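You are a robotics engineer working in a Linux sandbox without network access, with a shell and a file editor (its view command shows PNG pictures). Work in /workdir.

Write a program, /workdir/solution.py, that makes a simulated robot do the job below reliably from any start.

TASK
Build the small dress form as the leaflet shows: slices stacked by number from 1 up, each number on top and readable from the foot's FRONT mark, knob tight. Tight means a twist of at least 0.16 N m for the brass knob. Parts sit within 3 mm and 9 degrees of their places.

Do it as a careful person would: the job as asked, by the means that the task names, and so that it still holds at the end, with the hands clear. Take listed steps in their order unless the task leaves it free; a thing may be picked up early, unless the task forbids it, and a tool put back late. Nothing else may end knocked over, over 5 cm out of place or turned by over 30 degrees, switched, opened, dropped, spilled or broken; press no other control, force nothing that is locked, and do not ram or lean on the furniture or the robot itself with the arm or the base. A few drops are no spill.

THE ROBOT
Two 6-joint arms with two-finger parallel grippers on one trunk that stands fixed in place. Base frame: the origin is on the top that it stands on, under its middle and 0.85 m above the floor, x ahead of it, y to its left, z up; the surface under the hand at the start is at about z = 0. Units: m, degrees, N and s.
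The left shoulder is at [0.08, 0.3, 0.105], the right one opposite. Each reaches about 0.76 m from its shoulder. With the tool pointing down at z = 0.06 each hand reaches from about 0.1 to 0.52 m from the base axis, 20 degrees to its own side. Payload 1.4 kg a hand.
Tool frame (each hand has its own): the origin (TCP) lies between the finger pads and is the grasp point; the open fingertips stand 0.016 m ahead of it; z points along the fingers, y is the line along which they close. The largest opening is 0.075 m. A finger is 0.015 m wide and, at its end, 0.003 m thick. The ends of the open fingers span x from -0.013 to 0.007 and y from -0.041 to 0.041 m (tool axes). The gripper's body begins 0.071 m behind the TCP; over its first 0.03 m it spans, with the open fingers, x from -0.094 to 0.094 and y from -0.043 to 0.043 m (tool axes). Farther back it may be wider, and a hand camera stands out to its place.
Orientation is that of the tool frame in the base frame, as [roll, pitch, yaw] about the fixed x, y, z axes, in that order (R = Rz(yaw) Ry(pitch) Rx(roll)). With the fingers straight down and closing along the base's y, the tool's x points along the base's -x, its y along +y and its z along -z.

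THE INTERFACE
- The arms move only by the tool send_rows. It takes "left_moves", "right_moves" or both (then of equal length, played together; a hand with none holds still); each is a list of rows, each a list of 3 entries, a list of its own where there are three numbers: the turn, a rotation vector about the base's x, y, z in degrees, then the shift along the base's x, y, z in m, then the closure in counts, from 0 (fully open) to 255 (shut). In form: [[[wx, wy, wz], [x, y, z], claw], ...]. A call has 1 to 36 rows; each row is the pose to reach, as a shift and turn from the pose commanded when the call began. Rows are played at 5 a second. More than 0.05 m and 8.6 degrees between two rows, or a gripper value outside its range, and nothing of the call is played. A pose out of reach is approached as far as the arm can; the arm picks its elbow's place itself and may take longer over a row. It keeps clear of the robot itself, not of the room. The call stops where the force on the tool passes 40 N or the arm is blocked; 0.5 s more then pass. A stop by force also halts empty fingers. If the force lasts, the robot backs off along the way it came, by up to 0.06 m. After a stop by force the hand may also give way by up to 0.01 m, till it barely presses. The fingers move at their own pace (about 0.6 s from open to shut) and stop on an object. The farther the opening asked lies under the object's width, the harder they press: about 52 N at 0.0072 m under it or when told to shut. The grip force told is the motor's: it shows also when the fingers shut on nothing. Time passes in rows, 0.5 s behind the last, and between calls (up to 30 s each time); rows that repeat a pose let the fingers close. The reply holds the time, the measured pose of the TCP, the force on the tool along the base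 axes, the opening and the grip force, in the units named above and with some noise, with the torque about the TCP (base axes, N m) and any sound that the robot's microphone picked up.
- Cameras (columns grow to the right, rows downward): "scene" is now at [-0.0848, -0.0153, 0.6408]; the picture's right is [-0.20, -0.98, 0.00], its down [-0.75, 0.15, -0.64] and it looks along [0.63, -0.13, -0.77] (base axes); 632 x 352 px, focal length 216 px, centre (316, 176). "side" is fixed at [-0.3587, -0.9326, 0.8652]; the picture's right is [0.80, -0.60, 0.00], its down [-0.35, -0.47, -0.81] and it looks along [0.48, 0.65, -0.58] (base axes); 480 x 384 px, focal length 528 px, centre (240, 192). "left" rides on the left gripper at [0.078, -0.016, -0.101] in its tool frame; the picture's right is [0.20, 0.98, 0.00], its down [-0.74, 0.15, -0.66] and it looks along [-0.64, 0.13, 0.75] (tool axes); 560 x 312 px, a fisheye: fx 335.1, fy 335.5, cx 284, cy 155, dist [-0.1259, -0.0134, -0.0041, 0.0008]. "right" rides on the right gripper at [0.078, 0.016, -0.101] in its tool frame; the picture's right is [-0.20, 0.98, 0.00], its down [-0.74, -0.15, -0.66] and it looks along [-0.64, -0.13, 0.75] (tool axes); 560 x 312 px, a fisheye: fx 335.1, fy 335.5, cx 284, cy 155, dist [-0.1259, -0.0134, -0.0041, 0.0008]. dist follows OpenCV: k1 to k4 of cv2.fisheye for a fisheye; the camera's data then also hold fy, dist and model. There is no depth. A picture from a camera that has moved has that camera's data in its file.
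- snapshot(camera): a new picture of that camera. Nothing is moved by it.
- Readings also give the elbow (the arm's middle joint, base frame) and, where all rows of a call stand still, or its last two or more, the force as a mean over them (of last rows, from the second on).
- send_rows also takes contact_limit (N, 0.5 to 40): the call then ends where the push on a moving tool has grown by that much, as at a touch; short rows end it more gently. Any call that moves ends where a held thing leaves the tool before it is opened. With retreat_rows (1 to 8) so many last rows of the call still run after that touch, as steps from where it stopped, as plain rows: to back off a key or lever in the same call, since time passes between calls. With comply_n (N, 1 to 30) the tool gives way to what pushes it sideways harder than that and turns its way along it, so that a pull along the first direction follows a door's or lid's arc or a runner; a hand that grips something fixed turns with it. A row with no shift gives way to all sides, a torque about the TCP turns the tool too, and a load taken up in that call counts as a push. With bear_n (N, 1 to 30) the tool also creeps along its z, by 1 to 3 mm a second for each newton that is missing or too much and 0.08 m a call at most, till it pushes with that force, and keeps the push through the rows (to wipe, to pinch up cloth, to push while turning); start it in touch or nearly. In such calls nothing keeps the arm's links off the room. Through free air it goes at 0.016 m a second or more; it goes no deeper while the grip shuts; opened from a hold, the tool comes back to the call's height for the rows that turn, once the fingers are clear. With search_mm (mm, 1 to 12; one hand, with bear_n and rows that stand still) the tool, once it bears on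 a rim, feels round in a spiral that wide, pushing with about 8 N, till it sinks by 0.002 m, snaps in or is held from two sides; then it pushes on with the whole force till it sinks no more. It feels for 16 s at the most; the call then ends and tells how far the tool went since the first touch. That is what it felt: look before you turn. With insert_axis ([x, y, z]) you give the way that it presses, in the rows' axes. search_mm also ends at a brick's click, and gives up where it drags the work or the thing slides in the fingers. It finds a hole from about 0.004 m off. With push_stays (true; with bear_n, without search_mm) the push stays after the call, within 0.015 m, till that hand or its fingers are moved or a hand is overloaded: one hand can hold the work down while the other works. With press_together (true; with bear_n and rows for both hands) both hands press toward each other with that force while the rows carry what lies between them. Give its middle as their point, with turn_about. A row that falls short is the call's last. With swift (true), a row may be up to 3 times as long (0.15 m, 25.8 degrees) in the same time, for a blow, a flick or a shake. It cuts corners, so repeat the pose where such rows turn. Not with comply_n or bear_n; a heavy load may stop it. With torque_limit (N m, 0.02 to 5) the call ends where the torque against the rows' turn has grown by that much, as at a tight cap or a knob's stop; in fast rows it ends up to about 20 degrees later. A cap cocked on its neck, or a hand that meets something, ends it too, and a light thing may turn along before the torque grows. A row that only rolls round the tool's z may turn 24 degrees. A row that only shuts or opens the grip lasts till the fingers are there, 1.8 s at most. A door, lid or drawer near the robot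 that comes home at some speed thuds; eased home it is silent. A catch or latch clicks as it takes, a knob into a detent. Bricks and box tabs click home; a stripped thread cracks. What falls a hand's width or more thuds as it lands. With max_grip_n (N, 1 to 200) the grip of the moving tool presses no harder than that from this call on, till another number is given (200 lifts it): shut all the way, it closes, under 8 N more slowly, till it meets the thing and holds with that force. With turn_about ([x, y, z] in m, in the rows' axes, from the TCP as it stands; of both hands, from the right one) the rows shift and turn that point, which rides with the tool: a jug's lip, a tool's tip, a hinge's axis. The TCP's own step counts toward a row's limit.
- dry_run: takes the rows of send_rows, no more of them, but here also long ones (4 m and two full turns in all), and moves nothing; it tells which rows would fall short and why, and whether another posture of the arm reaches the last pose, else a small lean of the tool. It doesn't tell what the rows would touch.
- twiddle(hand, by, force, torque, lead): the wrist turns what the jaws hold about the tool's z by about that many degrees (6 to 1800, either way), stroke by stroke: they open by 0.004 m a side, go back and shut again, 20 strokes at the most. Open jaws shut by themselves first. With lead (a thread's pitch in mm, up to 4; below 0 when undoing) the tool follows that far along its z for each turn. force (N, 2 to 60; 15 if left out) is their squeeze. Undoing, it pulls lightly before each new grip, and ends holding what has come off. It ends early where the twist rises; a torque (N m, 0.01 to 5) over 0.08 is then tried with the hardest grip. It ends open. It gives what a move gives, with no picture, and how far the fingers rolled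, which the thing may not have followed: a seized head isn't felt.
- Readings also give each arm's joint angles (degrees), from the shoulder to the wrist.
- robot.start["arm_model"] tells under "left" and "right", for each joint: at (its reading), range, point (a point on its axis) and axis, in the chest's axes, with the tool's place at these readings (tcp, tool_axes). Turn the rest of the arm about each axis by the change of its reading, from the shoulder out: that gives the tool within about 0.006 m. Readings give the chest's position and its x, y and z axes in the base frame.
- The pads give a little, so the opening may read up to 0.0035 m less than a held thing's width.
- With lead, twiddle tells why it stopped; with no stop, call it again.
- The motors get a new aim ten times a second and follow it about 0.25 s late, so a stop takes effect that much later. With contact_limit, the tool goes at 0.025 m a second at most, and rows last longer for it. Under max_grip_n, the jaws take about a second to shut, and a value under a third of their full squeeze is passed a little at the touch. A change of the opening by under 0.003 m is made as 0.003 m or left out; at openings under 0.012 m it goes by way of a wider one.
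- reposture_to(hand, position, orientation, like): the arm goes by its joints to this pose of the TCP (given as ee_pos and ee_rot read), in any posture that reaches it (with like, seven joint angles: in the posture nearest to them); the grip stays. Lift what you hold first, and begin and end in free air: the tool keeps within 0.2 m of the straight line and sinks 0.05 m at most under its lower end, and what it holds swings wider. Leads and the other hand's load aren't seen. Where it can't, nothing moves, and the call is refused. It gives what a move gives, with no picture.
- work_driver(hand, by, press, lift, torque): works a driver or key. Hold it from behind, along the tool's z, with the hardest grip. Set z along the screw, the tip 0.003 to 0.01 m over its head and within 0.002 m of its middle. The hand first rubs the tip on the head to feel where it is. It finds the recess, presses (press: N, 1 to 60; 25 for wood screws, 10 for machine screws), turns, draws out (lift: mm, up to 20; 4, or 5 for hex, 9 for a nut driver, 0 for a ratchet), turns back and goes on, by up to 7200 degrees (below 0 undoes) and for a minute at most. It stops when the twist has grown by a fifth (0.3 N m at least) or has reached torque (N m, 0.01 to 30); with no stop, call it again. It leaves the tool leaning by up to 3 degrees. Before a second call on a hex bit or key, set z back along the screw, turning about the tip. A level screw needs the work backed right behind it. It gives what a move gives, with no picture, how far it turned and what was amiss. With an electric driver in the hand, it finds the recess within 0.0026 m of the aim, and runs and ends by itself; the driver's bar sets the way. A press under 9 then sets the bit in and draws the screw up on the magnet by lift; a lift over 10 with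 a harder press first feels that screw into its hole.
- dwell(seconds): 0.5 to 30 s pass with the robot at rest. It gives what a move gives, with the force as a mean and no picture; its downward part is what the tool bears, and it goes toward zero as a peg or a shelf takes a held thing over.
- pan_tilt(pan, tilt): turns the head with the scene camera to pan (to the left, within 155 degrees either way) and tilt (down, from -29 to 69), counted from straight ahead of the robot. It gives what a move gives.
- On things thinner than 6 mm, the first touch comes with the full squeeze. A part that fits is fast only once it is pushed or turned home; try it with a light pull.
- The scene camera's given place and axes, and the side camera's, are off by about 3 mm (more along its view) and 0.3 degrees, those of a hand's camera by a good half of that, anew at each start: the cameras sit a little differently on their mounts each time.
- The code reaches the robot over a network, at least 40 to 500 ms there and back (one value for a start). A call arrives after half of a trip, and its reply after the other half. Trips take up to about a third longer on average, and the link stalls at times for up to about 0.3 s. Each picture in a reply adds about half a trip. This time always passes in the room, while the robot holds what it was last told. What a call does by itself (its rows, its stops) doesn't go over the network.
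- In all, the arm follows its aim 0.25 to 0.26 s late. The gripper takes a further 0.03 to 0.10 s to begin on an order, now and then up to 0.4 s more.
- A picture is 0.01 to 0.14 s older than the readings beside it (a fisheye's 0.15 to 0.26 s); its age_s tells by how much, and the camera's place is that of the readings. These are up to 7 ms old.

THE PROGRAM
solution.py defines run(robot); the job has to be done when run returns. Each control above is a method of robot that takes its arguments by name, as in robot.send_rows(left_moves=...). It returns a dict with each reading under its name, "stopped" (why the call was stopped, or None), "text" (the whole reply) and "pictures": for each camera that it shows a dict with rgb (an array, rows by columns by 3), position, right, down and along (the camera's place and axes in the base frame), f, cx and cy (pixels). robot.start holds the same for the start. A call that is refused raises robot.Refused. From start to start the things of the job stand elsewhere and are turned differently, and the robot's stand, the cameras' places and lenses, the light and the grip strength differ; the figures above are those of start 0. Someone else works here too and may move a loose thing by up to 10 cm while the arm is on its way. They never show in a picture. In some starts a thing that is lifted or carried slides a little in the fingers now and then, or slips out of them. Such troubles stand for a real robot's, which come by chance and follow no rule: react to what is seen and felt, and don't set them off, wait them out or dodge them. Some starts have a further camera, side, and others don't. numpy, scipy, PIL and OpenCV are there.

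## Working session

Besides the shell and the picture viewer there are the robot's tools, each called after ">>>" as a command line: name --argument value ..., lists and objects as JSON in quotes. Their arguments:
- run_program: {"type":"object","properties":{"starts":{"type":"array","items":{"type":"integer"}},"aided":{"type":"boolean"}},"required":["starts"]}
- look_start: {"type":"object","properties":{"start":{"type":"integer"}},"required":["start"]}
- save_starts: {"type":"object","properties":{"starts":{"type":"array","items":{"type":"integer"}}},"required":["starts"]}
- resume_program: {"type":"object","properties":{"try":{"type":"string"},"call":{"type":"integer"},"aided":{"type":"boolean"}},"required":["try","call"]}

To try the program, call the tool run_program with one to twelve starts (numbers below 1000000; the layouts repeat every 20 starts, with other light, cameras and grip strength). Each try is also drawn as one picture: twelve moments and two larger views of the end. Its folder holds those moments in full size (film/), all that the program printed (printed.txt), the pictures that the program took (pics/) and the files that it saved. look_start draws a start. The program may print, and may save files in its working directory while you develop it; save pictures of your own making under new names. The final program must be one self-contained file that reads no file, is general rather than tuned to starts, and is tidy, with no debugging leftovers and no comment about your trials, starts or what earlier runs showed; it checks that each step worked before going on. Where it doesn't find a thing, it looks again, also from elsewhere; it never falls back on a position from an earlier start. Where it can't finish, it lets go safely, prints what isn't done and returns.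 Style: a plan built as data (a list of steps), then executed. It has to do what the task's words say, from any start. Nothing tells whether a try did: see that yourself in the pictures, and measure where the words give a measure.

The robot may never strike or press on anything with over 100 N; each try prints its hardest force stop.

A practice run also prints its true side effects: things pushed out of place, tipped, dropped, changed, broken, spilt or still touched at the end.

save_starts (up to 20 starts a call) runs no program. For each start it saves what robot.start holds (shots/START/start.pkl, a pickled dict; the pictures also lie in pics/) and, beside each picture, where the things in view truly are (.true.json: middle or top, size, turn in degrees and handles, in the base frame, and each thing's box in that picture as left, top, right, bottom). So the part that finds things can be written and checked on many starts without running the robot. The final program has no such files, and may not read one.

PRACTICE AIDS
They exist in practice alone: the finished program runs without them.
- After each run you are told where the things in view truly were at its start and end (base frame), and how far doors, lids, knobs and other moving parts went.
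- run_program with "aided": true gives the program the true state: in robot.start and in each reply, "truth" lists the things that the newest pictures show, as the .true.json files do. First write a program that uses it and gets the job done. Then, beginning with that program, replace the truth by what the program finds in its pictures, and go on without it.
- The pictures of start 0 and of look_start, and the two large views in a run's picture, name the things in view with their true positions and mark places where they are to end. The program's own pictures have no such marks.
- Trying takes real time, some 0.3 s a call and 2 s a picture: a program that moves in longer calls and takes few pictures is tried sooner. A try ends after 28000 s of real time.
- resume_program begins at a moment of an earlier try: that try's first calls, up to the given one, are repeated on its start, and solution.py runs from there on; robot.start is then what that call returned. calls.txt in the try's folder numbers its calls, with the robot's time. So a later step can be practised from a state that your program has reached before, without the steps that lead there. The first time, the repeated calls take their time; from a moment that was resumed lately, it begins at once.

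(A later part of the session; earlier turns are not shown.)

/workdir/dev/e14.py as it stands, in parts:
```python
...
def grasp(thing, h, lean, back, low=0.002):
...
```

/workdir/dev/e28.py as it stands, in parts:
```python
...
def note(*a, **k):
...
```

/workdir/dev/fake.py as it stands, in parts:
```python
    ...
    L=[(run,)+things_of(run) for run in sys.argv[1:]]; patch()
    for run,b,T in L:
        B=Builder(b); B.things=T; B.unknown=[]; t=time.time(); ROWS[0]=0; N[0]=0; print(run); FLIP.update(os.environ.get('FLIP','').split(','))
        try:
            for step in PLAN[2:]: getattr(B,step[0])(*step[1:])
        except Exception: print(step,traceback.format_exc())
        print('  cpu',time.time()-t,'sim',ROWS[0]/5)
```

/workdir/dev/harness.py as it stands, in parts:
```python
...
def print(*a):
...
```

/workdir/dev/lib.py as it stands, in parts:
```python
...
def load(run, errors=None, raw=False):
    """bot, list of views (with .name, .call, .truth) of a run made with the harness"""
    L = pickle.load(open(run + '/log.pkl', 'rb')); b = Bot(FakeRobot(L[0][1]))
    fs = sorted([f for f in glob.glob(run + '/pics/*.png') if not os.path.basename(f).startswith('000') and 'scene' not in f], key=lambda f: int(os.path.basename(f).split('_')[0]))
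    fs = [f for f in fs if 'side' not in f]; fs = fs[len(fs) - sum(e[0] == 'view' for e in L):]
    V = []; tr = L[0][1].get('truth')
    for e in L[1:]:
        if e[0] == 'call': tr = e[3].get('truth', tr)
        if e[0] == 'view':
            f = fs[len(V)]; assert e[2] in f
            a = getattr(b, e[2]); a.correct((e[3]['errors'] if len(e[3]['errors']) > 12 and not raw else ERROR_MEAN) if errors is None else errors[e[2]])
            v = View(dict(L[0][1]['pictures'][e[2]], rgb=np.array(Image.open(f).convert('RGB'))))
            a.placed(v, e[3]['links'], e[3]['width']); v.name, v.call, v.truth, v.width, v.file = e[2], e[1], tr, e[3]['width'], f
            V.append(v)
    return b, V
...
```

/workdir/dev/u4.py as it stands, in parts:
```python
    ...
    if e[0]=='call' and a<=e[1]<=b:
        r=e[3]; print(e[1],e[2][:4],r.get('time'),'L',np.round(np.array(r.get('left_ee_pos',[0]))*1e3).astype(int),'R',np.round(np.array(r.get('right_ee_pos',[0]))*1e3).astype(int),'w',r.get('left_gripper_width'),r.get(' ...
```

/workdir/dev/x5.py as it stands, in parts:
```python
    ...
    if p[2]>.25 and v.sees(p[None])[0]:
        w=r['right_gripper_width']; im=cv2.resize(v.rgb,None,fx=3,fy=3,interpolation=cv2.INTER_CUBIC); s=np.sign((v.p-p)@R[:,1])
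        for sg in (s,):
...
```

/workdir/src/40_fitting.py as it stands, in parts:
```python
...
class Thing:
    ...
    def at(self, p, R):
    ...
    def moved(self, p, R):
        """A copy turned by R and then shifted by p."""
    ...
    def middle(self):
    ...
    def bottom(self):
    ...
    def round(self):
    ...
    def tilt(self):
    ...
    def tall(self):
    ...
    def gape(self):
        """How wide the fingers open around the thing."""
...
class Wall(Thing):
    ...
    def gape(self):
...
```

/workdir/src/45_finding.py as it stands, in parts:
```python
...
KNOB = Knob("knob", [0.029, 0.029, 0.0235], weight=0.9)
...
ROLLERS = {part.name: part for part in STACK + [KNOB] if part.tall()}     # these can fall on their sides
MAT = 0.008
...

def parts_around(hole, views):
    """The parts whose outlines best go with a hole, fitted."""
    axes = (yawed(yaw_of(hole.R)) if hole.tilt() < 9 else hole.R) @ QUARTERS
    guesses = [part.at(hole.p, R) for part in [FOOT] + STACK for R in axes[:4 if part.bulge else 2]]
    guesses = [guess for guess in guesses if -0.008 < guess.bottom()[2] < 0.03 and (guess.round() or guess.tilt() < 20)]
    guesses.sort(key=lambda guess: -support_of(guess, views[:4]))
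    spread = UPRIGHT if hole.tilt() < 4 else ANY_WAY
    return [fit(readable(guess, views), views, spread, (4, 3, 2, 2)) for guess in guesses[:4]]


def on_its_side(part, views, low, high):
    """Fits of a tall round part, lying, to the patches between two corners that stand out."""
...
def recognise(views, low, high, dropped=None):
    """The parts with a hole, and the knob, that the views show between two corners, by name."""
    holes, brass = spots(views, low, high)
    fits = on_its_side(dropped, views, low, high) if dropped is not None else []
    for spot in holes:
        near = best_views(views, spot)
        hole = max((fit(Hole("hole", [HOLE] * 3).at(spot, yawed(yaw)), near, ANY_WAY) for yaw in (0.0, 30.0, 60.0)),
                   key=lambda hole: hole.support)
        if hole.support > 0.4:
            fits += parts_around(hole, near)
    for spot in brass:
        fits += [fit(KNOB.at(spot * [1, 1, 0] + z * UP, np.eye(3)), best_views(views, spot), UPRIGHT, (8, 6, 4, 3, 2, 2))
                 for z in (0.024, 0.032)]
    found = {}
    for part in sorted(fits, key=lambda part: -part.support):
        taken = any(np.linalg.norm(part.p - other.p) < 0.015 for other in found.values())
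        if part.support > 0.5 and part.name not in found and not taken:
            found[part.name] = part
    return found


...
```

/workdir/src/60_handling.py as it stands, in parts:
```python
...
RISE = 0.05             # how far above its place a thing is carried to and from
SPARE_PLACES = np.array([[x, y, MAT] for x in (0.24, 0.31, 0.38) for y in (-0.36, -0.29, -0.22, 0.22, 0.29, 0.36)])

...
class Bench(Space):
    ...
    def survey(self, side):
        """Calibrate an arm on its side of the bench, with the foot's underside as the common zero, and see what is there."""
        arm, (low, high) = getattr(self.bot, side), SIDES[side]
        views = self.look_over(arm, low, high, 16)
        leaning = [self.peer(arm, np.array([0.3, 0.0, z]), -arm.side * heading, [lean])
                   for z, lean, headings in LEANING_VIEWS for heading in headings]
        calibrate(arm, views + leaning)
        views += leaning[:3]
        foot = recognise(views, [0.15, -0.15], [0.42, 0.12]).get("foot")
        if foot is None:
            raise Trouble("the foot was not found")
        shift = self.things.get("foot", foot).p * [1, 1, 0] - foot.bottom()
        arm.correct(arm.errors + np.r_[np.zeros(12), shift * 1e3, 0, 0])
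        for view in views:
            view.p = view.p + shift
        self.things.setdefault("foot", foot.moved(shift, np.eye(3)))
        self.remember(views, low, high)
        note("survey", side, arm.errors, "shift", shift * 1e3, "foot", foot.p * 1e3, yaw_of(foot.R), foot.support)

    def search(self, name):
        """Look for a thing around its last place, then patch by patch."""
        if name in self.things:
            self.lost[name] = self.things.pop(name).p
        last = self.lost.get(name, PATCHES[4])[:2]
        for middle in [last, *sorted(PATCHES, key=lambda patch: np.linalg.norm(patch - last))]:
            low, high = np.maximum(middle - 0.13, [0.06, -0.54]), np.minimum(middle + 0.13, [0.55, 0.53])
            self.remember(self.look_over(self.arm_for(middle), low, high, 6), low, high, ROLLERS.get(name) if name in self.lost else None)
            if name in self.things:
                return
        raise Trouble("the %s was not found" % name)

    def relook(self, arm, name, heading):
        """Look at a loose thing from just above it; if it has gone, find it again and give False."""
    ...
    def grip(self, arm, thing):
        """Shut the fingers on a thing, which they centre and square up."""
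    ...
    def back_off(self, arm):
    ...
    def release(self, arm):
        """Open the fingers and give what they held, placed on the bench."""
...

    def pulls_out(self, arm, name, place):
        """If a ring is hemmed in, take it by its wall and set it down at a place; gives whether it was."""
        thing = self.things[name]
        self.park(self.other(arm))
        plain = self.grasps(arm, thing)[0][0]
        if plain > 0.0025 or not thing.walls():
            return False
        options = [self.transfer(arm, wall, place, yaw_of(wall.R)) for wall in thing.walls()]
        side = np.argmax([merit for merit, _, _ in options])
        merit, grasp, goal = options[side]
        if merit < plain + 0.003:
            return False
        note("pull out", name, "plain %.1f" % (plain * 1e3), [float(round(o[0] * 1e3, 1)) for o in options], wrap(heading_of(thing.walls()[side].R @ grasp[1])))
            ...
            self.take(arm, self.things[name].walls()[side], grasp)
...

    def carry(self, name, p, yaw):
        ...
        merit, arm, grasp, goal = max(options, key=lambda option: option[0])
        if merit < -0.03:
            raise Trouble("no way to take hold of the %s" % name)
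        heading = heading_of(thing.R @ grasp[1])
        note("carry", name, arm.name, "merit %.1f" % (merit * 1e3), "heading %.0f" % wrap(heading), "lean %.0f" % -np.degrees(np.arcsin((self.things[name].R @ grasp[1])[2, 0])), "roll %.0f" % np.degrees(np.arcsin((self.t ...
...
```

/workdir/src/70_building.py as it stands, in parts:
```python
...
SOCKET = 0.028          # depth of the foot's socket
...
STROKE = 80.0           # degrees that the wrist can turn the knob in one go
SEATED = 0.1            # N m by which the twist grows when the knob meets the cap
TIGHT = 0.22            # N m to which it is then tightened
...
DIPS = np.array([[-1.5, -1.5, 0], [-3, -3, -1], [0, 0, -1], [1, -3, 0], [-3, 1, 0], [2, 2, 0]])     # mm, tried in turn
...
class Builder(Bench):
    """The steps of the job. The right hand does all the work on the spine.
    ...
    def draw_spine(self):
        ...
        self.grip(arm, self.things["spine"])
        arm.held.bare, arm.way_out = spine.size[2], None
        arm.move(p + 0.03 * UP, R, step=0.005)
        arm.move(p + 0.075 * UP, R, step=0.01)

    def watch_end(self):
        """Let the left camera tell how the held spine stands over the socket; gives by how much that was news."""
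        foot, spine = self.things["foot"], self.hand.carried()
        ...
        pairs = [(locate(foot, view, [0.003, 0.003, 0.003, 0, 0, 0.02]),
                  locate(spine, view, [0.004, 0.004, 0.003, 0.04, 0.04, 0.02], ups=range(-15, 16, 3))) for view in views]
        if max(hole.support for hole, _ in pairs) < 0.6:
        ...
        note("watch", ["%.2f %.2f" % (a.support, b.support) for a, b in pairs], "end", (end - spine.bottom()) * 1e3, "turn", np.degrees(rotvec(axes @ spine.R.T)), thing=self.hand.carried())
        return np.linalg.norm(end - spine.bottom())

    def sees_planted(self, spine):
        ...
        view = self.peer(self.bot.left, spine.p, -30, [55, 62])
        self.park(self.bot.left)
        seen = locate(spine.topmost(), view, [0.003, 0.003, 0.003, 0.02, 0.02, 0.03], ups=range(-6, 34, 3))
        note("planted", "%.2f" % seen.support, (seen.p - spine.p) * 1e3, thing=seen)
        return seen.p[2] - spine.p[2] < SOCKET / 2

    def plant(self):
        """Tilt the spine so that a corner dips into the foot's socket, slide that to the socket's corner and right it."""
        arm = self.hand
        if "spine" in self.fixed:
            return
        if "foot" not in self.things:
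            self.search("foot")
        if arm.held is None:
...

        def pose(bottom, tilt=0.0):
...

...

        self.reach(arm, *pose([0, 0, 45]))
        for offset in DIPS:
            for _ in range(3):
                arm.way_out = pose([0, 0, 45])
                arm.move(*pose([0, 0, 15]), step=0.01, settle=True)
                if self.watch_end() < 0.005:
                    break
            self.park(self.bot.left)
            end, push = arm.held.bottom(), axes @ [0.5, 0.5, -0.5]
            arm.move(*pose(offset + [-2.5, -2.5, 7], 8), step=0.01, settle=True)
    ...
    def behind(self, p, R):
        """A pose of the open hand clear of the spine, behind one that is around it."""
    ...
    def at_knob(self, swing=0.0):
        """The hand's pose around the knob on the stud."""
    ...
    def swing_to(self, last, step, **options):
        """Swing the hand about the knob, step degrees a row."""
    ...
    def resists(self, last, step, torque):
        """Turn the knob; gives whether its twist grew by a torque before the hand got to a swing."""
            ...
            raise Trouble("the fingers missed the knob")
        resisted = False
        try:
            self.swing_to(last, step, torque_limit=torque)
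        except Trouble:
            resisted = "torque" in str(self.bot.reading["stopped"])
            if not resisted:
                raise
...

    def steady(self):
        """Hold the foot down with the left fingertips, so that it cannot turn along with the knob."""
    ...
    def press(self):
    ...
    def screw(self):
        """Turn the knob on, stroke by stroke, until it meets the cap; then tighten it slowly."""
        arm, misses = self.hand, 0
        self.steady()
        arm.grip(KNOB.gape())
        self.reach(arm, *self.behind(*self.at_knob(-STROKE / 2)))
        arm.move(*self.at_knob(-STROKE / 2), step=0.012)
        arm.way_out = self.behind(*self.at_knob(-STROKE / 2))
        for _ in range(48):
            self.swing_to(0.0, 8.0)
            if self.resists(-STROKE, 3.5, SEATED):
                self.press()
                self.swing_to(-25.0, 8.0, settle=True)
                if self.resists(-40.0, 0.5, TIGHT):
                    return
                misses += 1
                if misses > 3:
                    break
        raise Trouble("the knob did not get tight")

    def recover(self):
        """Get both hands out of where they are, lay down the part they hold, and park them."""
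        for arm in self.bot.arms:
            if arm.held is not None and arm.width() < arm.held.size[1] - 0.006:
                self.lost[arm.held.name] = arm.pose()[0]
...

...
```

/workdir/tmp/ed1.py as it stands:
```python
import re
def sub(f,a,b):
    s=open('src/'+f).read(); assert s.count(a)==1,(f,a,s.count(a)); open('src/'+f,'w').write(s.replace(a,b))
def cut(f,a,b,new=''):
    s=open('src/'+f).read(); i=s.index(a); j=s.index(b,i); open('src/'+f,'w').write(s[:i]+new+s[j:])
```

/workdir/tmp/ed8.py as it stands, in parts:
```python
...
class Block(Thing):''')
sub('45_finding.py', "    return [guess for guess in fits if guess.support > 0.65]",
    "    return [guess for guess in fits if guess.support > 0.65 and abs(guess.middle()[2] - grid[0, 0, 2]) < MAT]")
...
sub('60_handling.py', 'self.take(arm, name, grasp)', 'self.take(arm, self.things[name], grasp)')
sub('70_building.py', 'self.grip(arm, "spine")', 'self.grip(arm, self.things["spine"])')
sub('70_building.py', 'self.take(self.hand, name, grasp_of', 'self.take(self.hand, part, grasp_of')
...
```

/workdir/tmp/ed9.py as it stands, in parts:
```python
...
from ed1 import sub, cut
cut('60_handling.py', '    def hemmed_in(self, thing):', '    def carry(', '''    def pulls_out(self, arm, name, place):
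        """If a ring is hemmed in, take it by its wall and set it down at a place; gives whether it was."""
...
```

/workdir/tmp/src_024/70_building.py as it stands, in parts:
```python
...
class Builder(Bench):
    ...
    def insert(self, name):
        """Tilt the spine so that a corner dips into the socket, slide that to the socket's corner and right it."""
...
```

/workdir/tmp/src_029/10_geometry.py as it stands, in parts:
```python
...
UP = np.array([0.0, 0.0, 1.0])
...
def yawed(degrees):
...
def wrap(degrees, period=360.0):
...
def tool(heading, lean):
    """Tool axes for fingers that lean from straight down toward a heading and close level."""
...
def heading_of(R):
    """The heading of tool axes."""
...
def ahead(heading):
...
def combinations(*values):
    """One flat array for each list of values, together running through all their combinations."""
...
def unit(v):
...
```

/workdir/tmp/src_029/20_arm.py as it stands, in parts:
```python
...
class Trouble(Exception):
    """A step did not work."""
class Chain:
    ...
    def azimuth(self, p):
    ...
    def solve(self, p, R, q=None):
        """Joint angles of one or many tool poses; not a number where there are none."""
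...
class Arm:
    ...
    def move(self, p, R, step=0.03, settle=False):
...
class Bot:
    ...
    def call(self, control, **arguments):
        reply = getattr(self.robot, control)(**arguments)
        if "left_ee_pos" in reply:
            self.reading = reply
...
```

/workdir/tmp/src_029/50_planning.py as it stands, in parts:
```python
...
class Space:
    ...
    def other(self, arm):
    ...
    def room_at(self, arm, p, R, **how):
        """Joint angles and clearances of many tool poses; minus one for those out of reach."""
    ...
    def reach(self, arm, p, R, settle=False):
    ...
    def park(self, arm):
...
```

```bash
cd /workdir && sed -n '9,48p' runs/029_start219/out.txt | cut -c1-170; echo; sed -n '1,40p' runs/029_start207/out.txt | cut -c1-210; grep -h "watch " runs/02[79]_*/out.txt | awk '{print $3,$4,$5,$6}' | tr -d "[]'," | awk '{m=($2<$4)?$2:$4; M=($2>$4)?$2:$4; h=($1>$3)?$1:$3; printf "%.2f/%.2f/%.2f ", h,m,M}'; echo; grep -h "planted" runs/02[789]_*/out.txt | awk '{printf "%s ", $3}'
```

```text
STEP 2 ('plant',) 223.9 #116 cpu 26
#120 relook foot 1.00 [277.36 -27.89  35.34] -92.8 by [ 0.34  0.22 -0.66]
#122 sight 0.96 [4.8  1.57 0.  ]
#124 grip spine 0.0113 [-136.47   -0.52  -63.74]
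#132 watch ['1.00 0.77', '0.85 0.80'] end [ 3.1  -7.04 -7.47] turn [-0.48  0.14 -0.02]
#137 watch ['1.00 0.80', '0.79 0.76'] end [-1.45  0.05 -2.58] turn [0.14 0.04 0.01]
#140    dip [ 18.81 -12.97  26.64]
#141    slid [ 22.95 -14.41  17.37]
#142 insert [-1.5 -1.5  0. ] [ 18.13 -17.2   10.71]
#148 watch ['0.95 0.79', '0.79 0.83'] end [ 0.34  2.29 -4.51] turn [ 1.11 -0.38  0.04]
#153 watch ['0.85 0.77', '0.76 0.77'] end [-2.27 -0.43 -1.81] turn [-0.29 -0.07 -0.01]
#156    dip [ 12.72 -13.34  20.36]
#157    slid [ 19.59 -13.63  20.05]
#158 insert [-3. -3. -1.] [ 11.81 -22.     6.48]
#160    trim [3.18 2.47 5.71]
#161    trim [2.55 2.73 5.96]
#166 watch ['0.89 0.78', '0.77 0.80'] end [ 2.26  0.86 -6.47] turn [0.36 0.03 0.01]
#167    trim [-0.52  0.35 -1.47]
#168    trim [-0.03 -0.53 -1.3 ]
#173 watch ['0.84 0.85', '0.89 0.88'] end [ -0.88   0.19 -11.86] turn [-0.12  0.12  0.  ]
#174    trim [-2.8  -2.04 -3.64]
#175    trim [-1.72 -2.29 -3.11]
#180 watch ['0.95 0.90', '0.98 0.88'] end [-0.14 -0.17 -0.47] turn [0.06 0.1  0.  ]
#182    trim [2.28 0.16 2.11]
#184    dip [-0.38 -0.46 -1.47]
#185    slid [ 0.3  -0.95 -2.54]
#186 insert [ 0.  0. -1.] [ 1.98 -0.98 -9.38]
#187    depth 26.4
#190 planted 0.90 [ 0.2   4.   -0.86]
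== checkpoint 194
STEP 3 ('find_all',) 533.6 #194 cpu 42
== checkpoint 194
STEP 4 ('stack', 'column') 533.6 #194 cpu 42
#194 carry knob right merit 8.0 heading 49 lean 0 roll -0 to yaw 0
#197 relook knob 0.88 [ 389.39 -355.13   29.99] -20.8 by [0.36 1.4  0.97]
#200    trim [2.02 0.72 4.04]
#201 at knob [ 0.23  0.61 -0.25]
#202 grip knob 0.0289 [ 0.28  0.3  -0.28]
#205    trim [-0.29  1.28  2.04]
#207    lower -4.0 behind 4.6 [-0.2   0.42]

STEP 0 ('survey', 'right') 0.0 #0 cpu 0
#58 found {'hem': 0.98, 'slice 5': 0.98, 'slice 2': 0.97, 'slice 9': 0.93, 'slice 11': 0.92, 'cap': 0.91, 'neck': 0.89, 'knob': 0.8, 'foot': 0.57}
#58 survey right [-0.01  0.02 -0.89  5.15 -1.05  0.42  0.44  3.16 -2.22  0.01 -0.39 -0.11 20.09 -2.97 -9.48  0.1  -1.09] shift [-0.  -0.   1.8] foot [272.08 -22.99  34.2 ] -87.6695229161744 0.5737704918032787
== checkpoint 58
STEP 1 ('survey', 'left') 104.0 #58 cpu 14
#116 found {'slice 12': 0.97, 'slice 10': 0.96, 'slice 4': 0.95, 'slice 7': 0.95, 'slice 8': 0.95, 'slice 1': 0.94, 'slice 6': 0.94, 'slice 13': 0.93, 'slice 3': 0.93, 'foot': 0.75, 'column': 0.65, 'knob': 0.58
#116 survey left [ -0.01  -0.15  -0.53   1.56  -0.57   2.57  -3.2   -0.32  -0.68   0.13  -0.34   0.    55.62 -36.16  -5.15   0.1   -1.09] shift [ 49.28 -39.75   2.35] foot [222.79  16.76  33.65] -83.50567337804
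== checkpoint 116
STEP 2 ('plant',) 234.6 #116 cpu 29
#120 relook foot 0.28 [270.58 -23.04  36.87] -88.5 by [-1.49 -0.05  0.87]
#133 found {'foot': 0.69}
#135 sight 0.97 [ 7.22 -1.    0.  ]
#136    trim [-1.57  0.04 -0.12]
#138 grip spine 0.0113 [-135.84   -0.65  -66.68]
#142    trim [0.66 0.97 1.96]
#143    trim [ 2.34 -0.42  2.32]
plant: the foot has gone from its place
TROUBLE #148 ('plant',)
== checkpoint 149
STEP 23 ('recover',) 348.6 #149 cpu 35
== checkpoint 153
STEP 2 ('plant',) 359.9 #153 cpu 35
#167 found {'foot': 0.63}
   !! note 168 right hand out of reach, approached as far as the arm can : row 17 (row 17: the arm would meet the other arm; short by 0.015 m and 5.0 degrees)
plant: the right arm was stopped
TROUBLE #168 ('plant',)
== checkpoint 169
STEP 23 ('recover',) 398.4 #169 cpu 37
== checkpoint 172
STEP 2 ('plant',) 406.2 #172 cpu 37
#178 watch ['0.97 0.48', '0.98 0.40'] end [ 1.62 -1.34  5.73] turn [ 0.41 -0.14  0.01]
#183 watch ['1.00 0.50', '0.92 0.42'] end [-1.56 -1.67 -4.81] turn [ 0.25 -0.11  0.  ]
#188 watch ['0.97 0.45', '0.94 0.40'] end [1.99 1.98 6.38] turn [0.92 0.46 0.05]
#191    dip [ 8.38 -6.34  2.02]
#192    slid [14.56  4.64 -3.81]
#193 insert [-1.5 -1.5  0. ] [13.07  3.92 -8.85]
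#194    depth 13.1
#200 watch ['1.00 0.48', '0.96 0.40'] end [-3.14 -2.68 -5.23] turn [-0.15  0.83  0.03]
#205 watch ['0.95 0.48', '0.90 0.43'] end [3.59 3.22 0.13] turn [1.14 0.61 0.06]
#208    dip [ 5.76 -8.8   0.26]
0.96/0.84/0.85 0.98/0.85/0.86 0.96/0.83/0.84 0.96/0.83/0.87 0.98/0.87/0.93 0.98/0.86/0.88 0.96/0.84/0.84 0.98/0.85/0.91 0.95/0.82/0.83 0.96/0.79/0.83 0.96/0.83/0.87 0.95/0.83/0.83 1.00/0.83/0.85 0.98/0.80/0.84 0.98/0.77/0.81 0.93/0.84/0.86 0.98/0.84/0.87 1.00/0.86/0.90 0.95/0.78/0.87 0.96/0.86/0.86 0.98/0.82/0.85 0.96/0.82/0.84 0.96/0.80/0.84 0.96/0.82/0.88 0.96/0.79/0.81 0.98/0.40/0.48 1.00/0.42/0.50 0.97/0.40/0.45 1.00/0.40/0.48 0.95/0.43/0.48 1.00/0.39/0.44 0.96/0.39/0.44 1.00/0.38/0.47 0.97/0.46/0.46 0.91/0.41/0.49 0.97/0.43/0.59 0.95/0.47/0.50 0.94/0.42/0.61 0.92/0.43/0.60 1.00/0.39/0.56 0.94/0.39/0.51 0.97/0.41/0.54 0.97/0.43/0.48 0.97/0.41/0.43 0.92/0.43/0.53 0.97/0.42/0.57 0.94/0.45/0.55 1.00/0.47/0.49 1.00/0.44/0.47 1.00/0.49/0.50 0.97/0.44/0.62 0.97/0.25/0.38 1.00/0.40/0.47 1.00/0.39/0.56 0.92/0.40/0.53 1.00/0.38/0.58 0.97/0.40/0.71 0.97/0.35/0.64 1.00/0.35/0.40 0.98/0.34/0.34 1.00/0.34/0.37 0.94/0.38/0.39 0.94/0.34/0.40 0.98/0.37/0.38 1.00/0.30/0.33 0.98/0.36/0.39 0.96/0.32/0.35 0.97/0.80/0.81 1.00/0.86/0.86 0.98/0.83/0.89 0.96/0.80/0.90 0.78/0.82/0.84 0.81/0.42/0.85 0.79/0.43/0.85 0.84/0.80/0.87 0.80/0.32/0.83 0.82/0.33/0.88 0.87/0.27/0.40 0.85/0.32/0.42 0.83/0.31/0.49 0.81/0.37/0.48 0.85/0.33/0.47 0.85/0.33/0.46 0.98/0.85/0.88 0.96/0.85/0.86 1.00/0.77/0.80 1.00/0.76/0.80 0.95/0.79/0.83 0.85/0.77/0.77 0.89/0.78/0.80 0.89/0.85/0.88 0.98/0.88/0.90 
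1.00 1.00 0.98 0.95 0.91 0.98 0.95 0.90 1.00 0.95 0.98 0.88 1.00 0.93 0.88 1.00 0.88 1.00 1.00 1.00 0.93 0.91 0.95 0.98 0.95 1.00 0.91 0.76 0.98 0.95 1.00 0.47 0.93 0.90 
```

```bash
cd /workdir && cat > tmp/ed.py <<'E'
import sys; sys.path.insert(0,'dev')
from ed1 import *
# tilted flat parts
sub('45_finding.py','''def parts_around(hole, views):
    """The parts whose outlines best go with a hole, fitted."""''','''def parts_around(hole, views, dropped):
    """The parts whose outlines best go with a hole, fitted. Rings and a dropped part may lean steeply."""''')
sub('45_finding.py','''    guesses = [guess for guess in guesses if -0.008 < guess.bottom()[2] < 0.03 and (guess.round() or guess.tilt() < 20)]
''','''    guesses = [guess for guess in guesses
               if -0.008 < guess.bottom()[2] < 0.036 and (guess.round() or guess.tilt() < 20 or guess.name == dropped)]
''')
sub('45_finding.py','''    fits = on_its_side(dropped, views, low, high) if dropped is not None else []
''','''    fits = on_its_side(ROLLERS[dropped], views, low, high) if dropped in ROLLERS else []
''')
sub('45_finding.py','''fits += parts_around(hole, near)''','''fits += parts_around(hole, near, dropped)''')
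sub('60_handling.py','''ROLLERS.get(name) if name in self.lost else None)''','''name if name in self.lost else None)''')
# foot moved between the surveys
sub('60_handling.py','''        shift = self.things.get("foot", foot).p * [1, 1, 0] - foot.bottom()
''','''        grounded = foot.moved(-foot.bottom()[2] * UP, np.eye(3))
        if np.linalg.norm(self.things.setdefault("foot", grounded).p - grounded.p) > 0.018:
            self.things["foot"] = grounded      # it has been moved since the other hand saw it
            self.relook(self.other(arm), "foot", self.other(arm).true.azimuth(foot.p))
        shift = self.things["foot"].p * [1, 1, 0] - foot.bottom()
''')
sub('60_handling.py','''        self.things.setdefault("foot", foot.moved(shift, np.eye(3)))
''','')
# push a leaning part flat
sub('60_handling.py','''    def pulls_out(self''','''    def lay_flat(self, arm, name):
        """Push a flat part off what it leans on, at its rim and toward free room."""
        thing = self.things[name]
        self.park(self.other(arm))
        arm.grip(0.012)
        way, heading, lean = combinations(np.arange(0, 360, 20), np.arange(0, 360, 30), [0, 25, 45, -20])
        push, R, half = ahead(way), tool(heading, lean), thing.size * [0.5, 0.5, 0]
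        rim = thing.middle() - unit(push @ thing.R * half) * half @ thing.R.T
        start, downhill = rim - 0.016 * R[..., 2] - 0.02 * push, push @ unit(thing.R[:, 2] * [1, 1, 0])
        gaps = np.min([self.room_at(arm, p, R, but=[name], floor=0.004)[1]
                       for p in (start + RISE * UP, start, start + PUSH / 2 * push, start + PUSH * push)], 0)
        room = self.gaps(thing.middle() * [1, 1, 0] + (PUSH - 0.01) * push + MAT * UP, [name]) - thing.size[0] / 2
        merits = np.minimum(gaps, 0.006) + 0.3 * np.minimum(room, 0.02) + 0.004 * downhill - 5e-5 * np.abs(lean)
        best = np.argmax(merits - (downhill < -0.1) - ((R[..., 2] * push).sum(1) < -0.1))
        note("lay flat", name, arm.name, way[best], heading[best], lean[best], "gap %.1f room %.1f downhill %.2f" % (gaps[best] * 1e3, room[best] * 1e3, downhill[best]))
        if gaps[best] < -0.01:
            raise Trouble("no way to get at the %s" % name)
        self.reach(arm, start[best] + RISE * UP, R[best])
        for p, step in ((start[best], 0.008), (start[best] + PUSH * push[best], 0.004)):
            arm.way_out = p + RISE * UP, R[best]
            arm.move(p, R[best], step)
        self.back_off(arm)
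        self.search(name)

    def pulls_out(self''')
sub('60_handling.py','''SPARE_PLACES =''','''PUSH = 0.06             # how far the fingers go to push a thing
SPARE_PLACES =''')
sub('60_handling.py','''        if merit < -0.03:
            raise Trouble("no way to take hold of the %s" % name)
        heading = heading_of(thing.R @ grasp[1])''','''        if merit < -0.008 and thing.tilt() > 8 and not thing.tall():
            return self.lay_flat(near, name)
        if merit < -0.03:
            raise Trouble("no way to take hold of the %s" % name)
        heading = heading_of(thing.R @ grasp[1])''')
# drawing and planting the spine
sub('70_building.py','''        arm.held.bare, arm.way_out = spine.size[2], None
        arm.move(p + 0.03 * UP, R, step=0.005)
        arm.move(p + 0.075 * UP, R, step=0.01)
''','''        arm.held.bare = spine.size[2]
        for rise, step in ((0.018, 0.004), (0.036, 0.005), (0.11, 0.01)):
            arm.move(p + rise * UP, R, step)
            note("   drawn", (arm.pose()[0] - p - rise * UP) * 1e3, self.bot.reading["right_force"])
            if rise < 0.04 and (p - arm.pose()[0])[2] + rise > 0.01:
                arm.move(p, R, step)
                self.lost["spine"] = self.release(arm).p
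                raise Trouble("the spine jams in its block")
        arm.way_out = None
''')
sub('70_building.py','''gives by how much that was news."""''','''gives whether that was no news."""''')
sub('70_building.py','''ups=range(-15, 16, 3))) for view in views]''','''ups=range(-42, 16, 3))) for view in views]''')
sub('70_building.py','''        return np.linalg.norm(end - spine.bottom())
''','''        return np.linalg.norm(end - spine.bottom()) < 0.005 and min(seen.support for _, seen in pairs) > 0.6
''')
sub('70_building.py','''        return seen.p[2] - spine.p[2] < SOCKET / 2
''','''        return seen.support > 0.6 and seen.p[2] - spine.p[2] < SOCKET / 2
''')
sub('70_building.py','''        self.reach(arm, *pose([0, 0, 45]))
        for offset in DIPS:
            for _ in range(3):
                arm.way_out = pose([0, 0, 45])
                arm.move(*pose([0, 0, 15]), step=0.01, settle=True)
                if self.watch_end() < 0.005:
                    break
            self.park(self.bot.left)
''','''        self.park(self.bot.left)
        self.reach(arm, *pose([0, 0, 60]))
        for offset in DIPS:
            for height in (50, 15, 15, 15, 15):
                arm.way_out = pose([0, 0, 60])
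                arm.move(*pose([0, 0, height]), step=0.01, settle=True)
                if self.watch_end() and height < 50:
                    break
            else:
                raise Trouble("the spine's end was not seen over the socket")
            self.park(self.bot.left)
''')
# tightness also by the reading
sub('70_building.py','''        resisted = False
        try:
            self.swing_to(last, step, torque_limit=torque)
''','''        try:
            self.swing_to(last, step, torque_limit=torque)
            resisted = self.bot.reading["right_moment"][2] > torque + DRAG
''')
sub('70_building.py','''PRESS = ''','''DRAG = 0.13             # N m of the joints' friction that show in the reading
PRESS = ''')
E
python tmp/ed.py; grep -h "turned to -\(7[89]\|8\).*False" runs/029_*/out.txt | tr -d '[],' | awk '{print $8}' | sort -n | uniq -c | tail -8; grep -n "def release" -A8 src/60_handling.py | head -12
```

```text
     34 0.09
     27 0.1
     22 0.11
      9 0.12
      8 0.13
      1 0.14
      1 0.15
      1 0.16
147:    def release(self, arm):
148-        """Open the fingers and give what they held, placed on the bench."""
149-        thing = arm.carried()
150-        arm.held, arm.load = None, 0.0
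151-        arm.follow([arm.joints()])
152-        arm.grip(thing.gape())
153-        return thing
154-
155-    def put(self, arm, goal):
```

```bash
cd /workdir && python - <<'E'
s=open('dev/fake.py').read()
s=s.replace('''    for run,b,T in L:
        B=Builder(b);''','''    for run,b,T0,off in [(run,b,T,off) for run,b,T in L for off in os.environ.get('FOOT','0,0,0').split()]:
        b=copy.deepcopy(b); T=copy.deepcopy(T0); dx,dy,dw=map(float,off.split(',')); T['foot']=T['foot'].at(T['foot'].p+[dx/1e3,dy/1e3,0],yawed(dw)@T['foot'].R); print('foot',off,T['foot'].p*1e3)
        B=Builder(b);''').replace("print(step,traceback.format_exc())","print(step,traceback.format_exc()[-420:])")
open('dev/fake.py','w').write(s)
E
(FOOT="0,0,0 -50,40,4 -95,0,0 95,0,0" Q=1 python dev/fake.py 017_start107 > tmp/f1.txt 2>&1 & FOOT="60,40,0 60,-40,0 -60,-40,0 -60,0,0" Q=1 python dev/fake.py 017_start107 > tmp/f2.txt 2>&1; wait); cat tmp/f1.txt tmp/f2.txt | cut -c1-200
```

```text
foot 0,0,0 [271.53 -23.45  33.28]
017_start107
    pull out column plain -2.6 [-6.7, 6.6, -29.4, 6.6] -66.27724878182715
    carry slice 2 right merit -4.8 heading -90 lean 33 roll 0 to yaw 48
    steady [-0.74  2.68  5.29  6.74  5.29  3.68  0.3 ]
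  cpu 66.6635434627533 sim 2395.6
foot -50,40,4 [221.53  16.55  33.28]
017_start107
    pull out column plain -2.6 [-6.7, 6.6, -29.4, 6.6] -66.27724878182715
    carry slice 2 right merit -2.8 heading 90 lean -15 roll -0 to yaw -15
    steady [-0.74  2.68  5.29  6.74  5.29  3.68  0.3 ]
  cpu 30.273361206054688 sim 2268.2
foot -95,0,0 [176.53 -23.45  33.28]
017_start107
    pull out column plain -2.6 [-6.7, 6.6, -29.4, 6.6] -66.27724878182715
    carry slice 2 right merit -2.2 heading 90 lean -15 roll -0 to yaw -30
    steady [-0.74  2.68  5.29  6.74  5.29  3.68  0.3 ]
('screw',) ._want=.029; N[0]+=1; return _res(s,*a)
                                                          ~~~~^^^^^^
  File "/workdir/src/70_building.py", line 330, in resists
    self.swing_to(last, step, torque_limit=torque)
    ~~~~~~~~~~~~~^^^^^^^^^^^^^^^^^^^^^^^^^^^^^^^^^
  File "/workdir/src/70_building.py", line 322, in swing_to
    raise Trouble("the right hand cannot reach")
lib.Trouble: the right hand cannot reach

  cpu 27.10804009437561 sim 1905.2
foot 95,0,0 [366.53 -23.45  33.28]
017_start107
    pull out column plain -2.6 [-6.7, 6.6, -29.4, 6.6] -66.27724878182715
    carry slice 2 right merit -1.0 heading 90 lean -15 roll -0 to yaw -147
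    steady [-0.74  2.68  5.29  6.74  5.29  3.68  0.3 ]
  cpu 35.65987968444824 sim 2323.8
foot 60,40,0 [331.53  16.55  33.28]
017_start107
    pull out column plain -2.6 [-6.7, 6.6, -29.4, 6.6] -66.27724878182715
    carry slice 2 right merit -1.0 heading 90 lean -15 roll -0 to yaw -147
    steady [-0.74  2.68  5.29  6.74  5.29  3.68  0.3 ]
  cpu 46.28956437110901 sim 2324.8
foot 60,-40,0 [331.53 -63.45  33.28]
017_start107
    pull out column plain -2.6 [-6.7, 6.6, -29.4, 6.6] -66.27724878182715
    carry slice 2 right merit -1.0 heading 90 lean -15 roll -0 to yaw -147
    steady [-0.74  2.68  5.29  6.74  5.29  3.68  0.3 ]
  cpu 45.736741065979004 sim 2355.4
foot -60,-40,0 [211.53 -63.45  33.28]
017_start107
    pull out column plain -2.6 [-6.7, 6.6, -29.4, 6.6] -66.27724878182715
    carry slice 2 right merit -2.9 heading -90 lean 33 roll 0 to yaw 160
    carry slice 2 left merit 1.4 heading -20 lean -0 roll 0 to yaw -125
    carry slice 12 left merit 1.4 heading -90 lean 0 roll 0 to yaw -125
    steady [-0.74  2.68  5.29  6.74  5.29  3.68  0.3 ]
  cpu 57.17893123626709 sim 2456.6
foot -60,0,0 [211.53 -23.45  33.28]
017_start107
    pull out column plain -2.6 [-6.7, 6.6, -29.4, 6.6] -66.27724878182715
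    carry slice 2 right merit -2.9 heading -90 lean 33 roll 0 to yaw -30
    steady [-0.74  2.68  5.29  6.74  5.29  3.68  0.3 ]
  cpu 29.41912293434143 sim 2254.4
```

```bash
cd /workdir && cat > dev/a6.py <<'E'
# jumps of things between two calls while no hand holds anything
from lib import *
for run in sorted(glob.glob('runs/0[12][0-9]_*')):
    if not os.path.exists(run+'/log.pkl'): continue
    try: L=pickle.load(open(run+'/log.pkl','rb'))
    except Exception: continue
    prev=None; out=[]
    for e in L:
        if e[0]=='call' and 'truth' in e[3] and 'left_ee_pos' in e[3]:
            r=e[3]
            if prev is not None and len(prev['truth'])==len(r['truth']):
                for i,(a,b) in enumerate(zip(prev['truth'],r['truth'])):
                    d=np.subtract(b['centre'],a['centre'])
                    if a['name']==b['name'] and np.linalg.norm(d[:2])>.02 and a['centre'][2]<.04 and abs(d[2])<.01 and min(r['left_gripper_width'],r['right_gripper_width'],prev['left_gripper_width'],prev['right_gripper_width'])>.07 or i==0 and a['name']==b['name'] and np.linalg.norm(d[:2])>.02:
                        out.append('#%d %d %s dyaw %.0f'%(e[1],i,(d*1e3).round(),wrap(b['yaw']-a['yaw'])))
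            prev=r
    if out: print(run[5:],out[:3])
E
python dev/a6.py
```

```text
017_start103 ['#38 5 [166. 794.   0.] dyaw 0', '#38 6 [-166. -193.    0.] dyaw 0', '#38 7 [   0. -504.    0.] dyaw 0']
017_start111 ['#38 5 [166. 794.   0.] dyaw 0', '#38 6 [-166. -193.    0.] dyaw 0', '#38 7 [   0. -504.    0.] dyaw 0']
017_start118 ['#54 5 [166. 794.   0.] dyaw 0', '#54 6 [-166. -193.    0.] dyaw 0', '#54 7 [   0. -504.    0.] dyaw 0']
018_start103 ['#27 5 [166. 794.   0.] dyaw 0', '#27 6 [-166. -193.    0.] dyaw 0', '#27 7 [   0. -504.    0.] dyaw 0']
018_start118 ['#25 5 [166. 794.   0.] dyaw 0', '#25 6 [-166. -193.    0.] dyaw 0', '#25 7 [   0. -504.    0.] dyaw 0']
018_start13 ['#25 5 [166. 794.   0.] dyaw 0', '#25 6 [-166. -193.    0.] dyaw 0', '#25 7 [   0. -504.    0.] dyaw 0']
024_start103 ['#27 5 [166. 794.   0.] dyaw 0', '#27 6 [-166. -193.    0.] dyaw 0', '#27 7 [   0. -504.    0.] dyaw 0']
024_start104 ['#309 5 [-157. -790.    0.] dyaw 1', '#309 6 [171. 189.   0.] dyaw 0', '#309 7 [-14. 504.   0.] dyaw -1']
024_start118 ['#25 5 [166. 794.   0.] dyaw 0', '#25 6 [-166. -193.    0.] dyaw 0', '#25 7 [   0. -504.    0.] dyaw 0']
024_start13 ['#25 5 [166. 794.   0.] dyaw 0', '#25 6 [-166. -193.    0.] dyaw 0', '#25 7 [   0. -504.    0.] dyaw 0']
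025_start121 ['#933 0 [-75. -31.  10.] dyaw 89']
025_start122 ['#29 5 [184. 796.   0.] dyaw 163', '#29 6 [-184. -195.    0.] dyaw -163', '#29 7 [   0. -504.    0.] dyaw 0']
025_start126 ['#25 5 [178. 806.   0.] dyaw 57', '#25 6 [-178. -205.    0.] dyaw -57', '#25 7 [   0. -504.    0.] dyaw 0']
025_start135 ['#752 12 [ -6. -46.   0.] dyaw 2']
025_start137 ['#11 14 [30. -5.  0.] dyaw -2']
027_start122 ['#23 5 [184. 796.   0.] dyaw 163', '#23 6 [-184. -195.    0.] dyaw -163', '#23 7 [   0. -504.    0.] dyaw 0']
027_start126 ['#21 5 [178. 806.   0.] dyaw 57', '#21 6 [-178. -205.    0.] dyaw -57', '#21 7 [   0. -504.    0.] dyaw 0']
028_start151 ['#29 5 [166. 794.   0.] dyaw 0', '#29 6 [-166. -193.    0.] dyaw 0', '#29 7 [   0. -504.    0.] dyaw 0']
028_start187 ['#25 14 [43.  6.  0.] dyaw 1']
029_start200 ['#172 4 [ -72. -702.    0.] dyaw 0', '#172 5 [155. 794.   0.] dyaw 0', '#172 6 [-166. -194.    0.] dyaw 0']
029_start203 ['#227 3 [ 53. -11.   0.] dyaw -3']
029_start204 ['#23 5 [157. 789.   0.] dyaw -1', '#23 6 [-171. -189.    0.] dyaw 0', '#23 7 [  14. -503.    0.] dyaw 1']
029_start207 ['#35 0 [-50.  39.   0.] dyaw 4']
029_start209 ['#15 2 [  9. -53.   0.] dyaw -14', '#23 5 [157. 793.   0.] dyaw -2', '#23 6 [-166. -193.    0.] dyaw 0']
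```

```bash
cd /workdir && cat > tmp/ed.py <<'E'
import sys; sys.path.insert(0,'dev')
from ed1 import *
cut('70_building.py','''        arm, misses = self.hand, 0
''','''    def recover(self)''','''        arm, misses = self.hand, 0
        swings = [swing for swing in np.arange(-STROKE, 1, 5) if arm.room(arm.true.solve(*self.at_knob(swing))) > 1]
        first, middle, last = max(swings), np.mean(swings), min(swings)
        note("strokes", first, last)
        self.steady()
        arm.grip(KNOB.gape())
        self.reach(arm, *self.behind(*self.at_knob(middle)))
        arm.way_out = self.behind(*self.at_knob(middle))
        arm.move(*self.at_knob(middle), step=0.012)
        for _ in range(int(MOST_TURNS * 360 / (first - last))):
            self.swing_to(first, 8.0)
            if self.resists(last, 3.5, SEATED):
                self.press()
                self.swing_to(middle + 15, 8.0, settle=True)
                if self.resists(middle, 0.5, TIGHT):
                    return
                misses += 1
                if misses > 3:
                    break
        raise Trouble("the knob did not get tight")

''')
sub('70_building.py','''SEATED =''','''MOST_TURNS = 11         # after which the knob cannot have caught the thread
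SEATED =''')
E
python tmp/ed.py; sed -i "s/^SHOW=(/SHOW=('strokes','lay flat',/" dev/fake.py
(FOOT="0,0,0 -95,0,0 -70,-70,0 -70,60,5 0,0,-10" Q=1 python dev/fake.py 017_start116 > tmp/f1.txt 2>&1 & FOOT="0,0,10 90,40,8 -60,30,10 70,-60,-8" Q=1 python dev/fake.py 017_start116 > tmp/f2.txt 2>&1; wait); cat tmp/f1.txt tmp/f2.txt | grep -v "^017\|steady\|pull out" | cut -c1-200
```

```text
foot 0,0,0 [273.74 -36.9   37.14]
    carry slice 2 right merit -5.3 heading -90 lean 33 roll -0 to yaw 61
    carry slice 2 left merit -1.0 heading -119 lean 15 roll 0 to yaw -149
    carry slice 5 right merit -9.5 heading 0 lean -28 roll 0 to yaw -29
    carry slice 5 right merit 0.2 heading -29 lean -0 roll 0 to yaw -44
    carry slice 12 left merit 0.2 heading -20 lean -15 roll 1 to yaw -119
    carry neck right merit -2.2 heading -108 lean -17 roll -3 to yaw -74
    strokes 0.0 -80.0
  cpu 82.54016876220703 sim 2610.6
foot -95,0,0 [178.74 -36.9   37.14]
    carry slice 1 left merit 1.4 heading 90 lean 0 roll -0 to yaw -106
    carry slice 1 left merit 1.4 heading 74 lean -0 roll 0 to yaw -106
    carry slice 1 left merit 1.4 heading 74 lean -0 roll 0 to yaw -106
    carry slice 1 left merit 1.4 heading 74 lean -0 roll 0 to yaw -106
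    carry slice 1 left merit 1.4 heading 74 lean -0 roll 0 to yaw -106
    carry slice 1 left merit 1.4 heading 74 lean -0 roll 0 to yaw -106
    carry slice 1 left merit 1.4 heading 74 lean -0 roll 0 to yaw -106
    carry slice 1 left merit 1.4 heading 74 lean -0 roll 0 to yaw -106
    carry slice 1 left merit 1.4 heading 74 lean -0 roll 0 to yaw -106
    carry slice 1 left merit 1.4 heading 74 lean -0 roll 0 to yaw -106
    carry slice 1 left merit 1.4 heading 74 lean -0 roll 0 to yaw -106
    carry slice 1 left merit 1.4 heading 74 lean -0 roll 0 to yaw -106
('stack', 'slice 1') lf.thread(name, -0.005)
    ~~~~~~~~~~~^^^^^^^^^^^^^^
  File "/workdir/src/70_building.py", line 235, in thread
    self.fetch(name)
    ~~~~~~~~~~^^^^^^
  File "/workdir/src/70_building.py", line 197, in fetch
    self.lay_out(name)
    ~~~~~~~~~~~~^^^^^^
  File "/workdir/src/70_building.py", line 192, in lay_out
    raise Trouble("the %s could not be laid out" % name)
lib.Trouble: the slice 1 could not be laid out

  cpu 19.13485097885132 sim 806.8
foot -70,-70,0 [ 203.74 -106.9    37.14]
    carry slice 2 right merit -2.3 heading -90 lean 33 roll -0 to yaw 171
    carry slice 2 left merit 1.7 heading 171 lean -0 roll 0 to yaw -114
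    carry slice 5 right merit -10.7 heading 0 lean -28 roll 0 to yaw -24
    carry slice 5 right merit -1.6 heading -24 lean -0 roll 0 to yaw -24
('stack', 'slice 8') ^^^
  File "/workdir/src/60_handling.py", line 137, in back_off
    arm.move(*way_out, step=0.012)
    ~~~~~~~~^^^^^^^^^^^^^^^^^^^^^^
  File "/workdir/src/20_arm.py", line 254, in move
    self.follow(self.line(p, R, step), settle)
                ~~~~~~~~~^^^^^^^^^^^^
  File "/workdir/src/20_arm.py", line 229, in line
    raise Trouble("the %s hand cannot reach" % self.name)
lib.Trouble: the right hand cannot reach

  cpu 35.00388717651367 sim 1334.0
foot -70,60,5 [203.74  23.1   37.14]
    carry slice 1 left merit 1.4 heading 90 lean 0 roll -0 to yaw -106
    carry slice 1 left merit 1.4 heading 74 lean -0 roll 0 to yaw -106
    carry slice 1 left merit 1.4 heading 74 lean -0 roll 0 to yaw -106
    carry slice 1 left merit 1.4 heading 74 lean -0 roll 0 to yaw -106
    carry slice 1 left merit 1.4 heading 74 lean -0 roll 0 to yaw -106
    carry slice 1 left merit 1.4 heading 74 lean -0 roll 0 to yaw -106
    carry slice 1 left merit 1.4 heading 74 lean -0 roll 0 to yaw -106
    carry slice 1 left merit 1.4 heading 74 lean -0 roll 0 to yaw -106
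    carry slice 1 left merit 1.4 heading 74 lean -0 roll 0 to yaw -106
    carry slice 1 left merit 1.4 heading 74 lean -0 roll 0 to yaw -106
    carry slice 1 left merit 1.4 heading 74 lean -0 roll 0 to yaw -106
    carry slice 1 left merit 1.4 heading 74 lean -0 roll 0 to yaw -106
('stack', 'slice 1') lf.thread(name, -0.005)
    ~~~~~~~~~~~^^^^^^^^^^^^^^
  File "/workdir/src/70_building.py", line 235, in thread
    self.fetch(name)
    ~~~~~~~~~~^^^^^^
  File "/workdir/src/70_building.py", line 197, in fetch
    self.lay_out(name)
    ~~~~~~~~~~~~^^^^^^
  File "/workdir/src/70_building.py", line 192, in lay_out
    raise Trouble("the %s could not be laid out" % name)
lib.Trouble: the slice 1 could not be laid out

  cpu 18.606934785842896 sim 813.4
foot 0,0,-10 [273.74 -36.9   37.14]
    carry slice 2 right merit -5.3 heading -90 lean 33 roll -0 to yaw 61
    carry slice 2 left merit -1.0 heading -119 lean 15 roll 0 to yaw -149
    carry slice 5 right merit -9.5 heading 0 lean -28 roll 0 to yaw -29
    carry slice 5 right merit 0.2 heading -29 lean -0 roll 0 to yaw -44
    carry slice 12 left merit 0.2 heading -20 lean -15 roll 1 to yaw -119
    carry neck right merit -2.2 heading -108 lean -17 roll -3 to yaw -74
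    strokes 0.0 -80.0
  cpu 74.32723736763 sim 2597.2
foot 0,0,10 [273.74 -36.9   37.14]
    carry slice 2 right merit -5.3 heading -90 lean 33 roll -0 to yaw 61
    carry slice 2 left merit -1.0 heading -119 lean 15 roll 0 to yaw -149
    carry slice 5 right merit -9.5 heading 0 lean -28 roll 0 to yaw -29
    carry slice 5 right merit 0.2 heading -29 lean -0 roll 0 to yaw -44
    carry slice 12 left merit 0.2 heading -20 lean -15 roll 1 to yaw -119
    carry neck right merit -2.2 heading -108 lean -17 roll -3 to yaw -74
    strokes 0.0 -80.0
  cpu 83.78367686271667 sim 2598.4
foot 90,40,8 [363.74   3.1   37.14]
('stack', 'hem') "/workdir/src/70_building.py", line 238, in thread
    self.reach(arm, *over)
    ~~~~~~~~~~^^^^^^^^^^^^
  File "/workdir/src/50_planning.py", line 115, in reach
    self.travel(arm, arm.true.solve(p, R), settle)
    ~~~~~~~~~~~^^^^^^^^^^^^^^^^^^^^^^^^^^^^^^^^^^^
  File "/workdir/src/50_planning.py", line 105, in travel
    raise Trouble("the %s hand cannot reach" % arm.name)
lib.Trouble: the right hand cannot reach

  cpu 9.142935276031494 sim 337.0
foot -60,30,10 [213.74  -6.9   37.14]
    carry slice 1 left merit 1.4 heading 90 lean 0 roll -0 to yaw -106
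    carry slice 1 left merit 1.4 heading 74 lean -0 roll 0 to yaw -106
    carry slice 1 left merit 1.4 heading 74 lean -0 roll 0 to yaw -106
    carry slice 1 left merit 1.4 heading 74 lean -0 roll 0 to yaw -106
    carry slice 1 left merit 1.4 heading 74 lean -0 roll 0 to yaw -106
    carry slice 1 left merit 1.4 heading 74 lean -0 roll 0 to yaw -106
    carry slice 1 left merit 1.4 heading 74 lean -0 roll 0 to yaw -106
    carry slice 1 left merit 1.4 heading 74 lean -0 roll 0 to yaw -106
    carry slice 1 left merit 1.4 heading 74 lean -0 roll 0 to yaw -106
    carry slice 1 left merit 1.4 heading 74 lean -0 roll 0 to yaw -106
    carry slice 1 left merit 1.4 heading 74 lean -0 roll 0 to yaw -106
    carry slice 1 left merit 1.4 heading 74 lean -0 roll 0 to yaw -106
('stack', 'slice 1') lf.thread(name, -0.005)
    ~~~~~~~~~~~^^^^^^^^^^^^^^
  File "/workdir/src/70_building.py", line 235, in thread
    self.fetch(name)
    ~~~~~~~~~~^^^^^^
  File "/workdir/src/70_building.py", line 197, in fetch
    self.lay_out(name)
    ~~~~~~~~~~~~^^^^^^
  File "/workdir/src/70_building.py", line 192, in lay_out
    raise Trouble("the %s could not be laid out" % name)
lib.Trouble: the slice 1 could not be laid out

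  cpu 18.610506772994995 sim 806.8
foot 70,-60,-8 [343.74 -96.9   37.14]
    carry slice 2 right merit -1.6 heading 90 lean -15 roll 0 to yaw -164
    carry slice 5 right merit -0.9 heading 0 lean -28 roll 0 to yaw -44
    carry slice 12 left merit 0.2 heading -20 lean -15 roll 1 to yaw -119
    strokes 0.0 -80.0
  cpu 48.06392431259155 sim 2431.4
```

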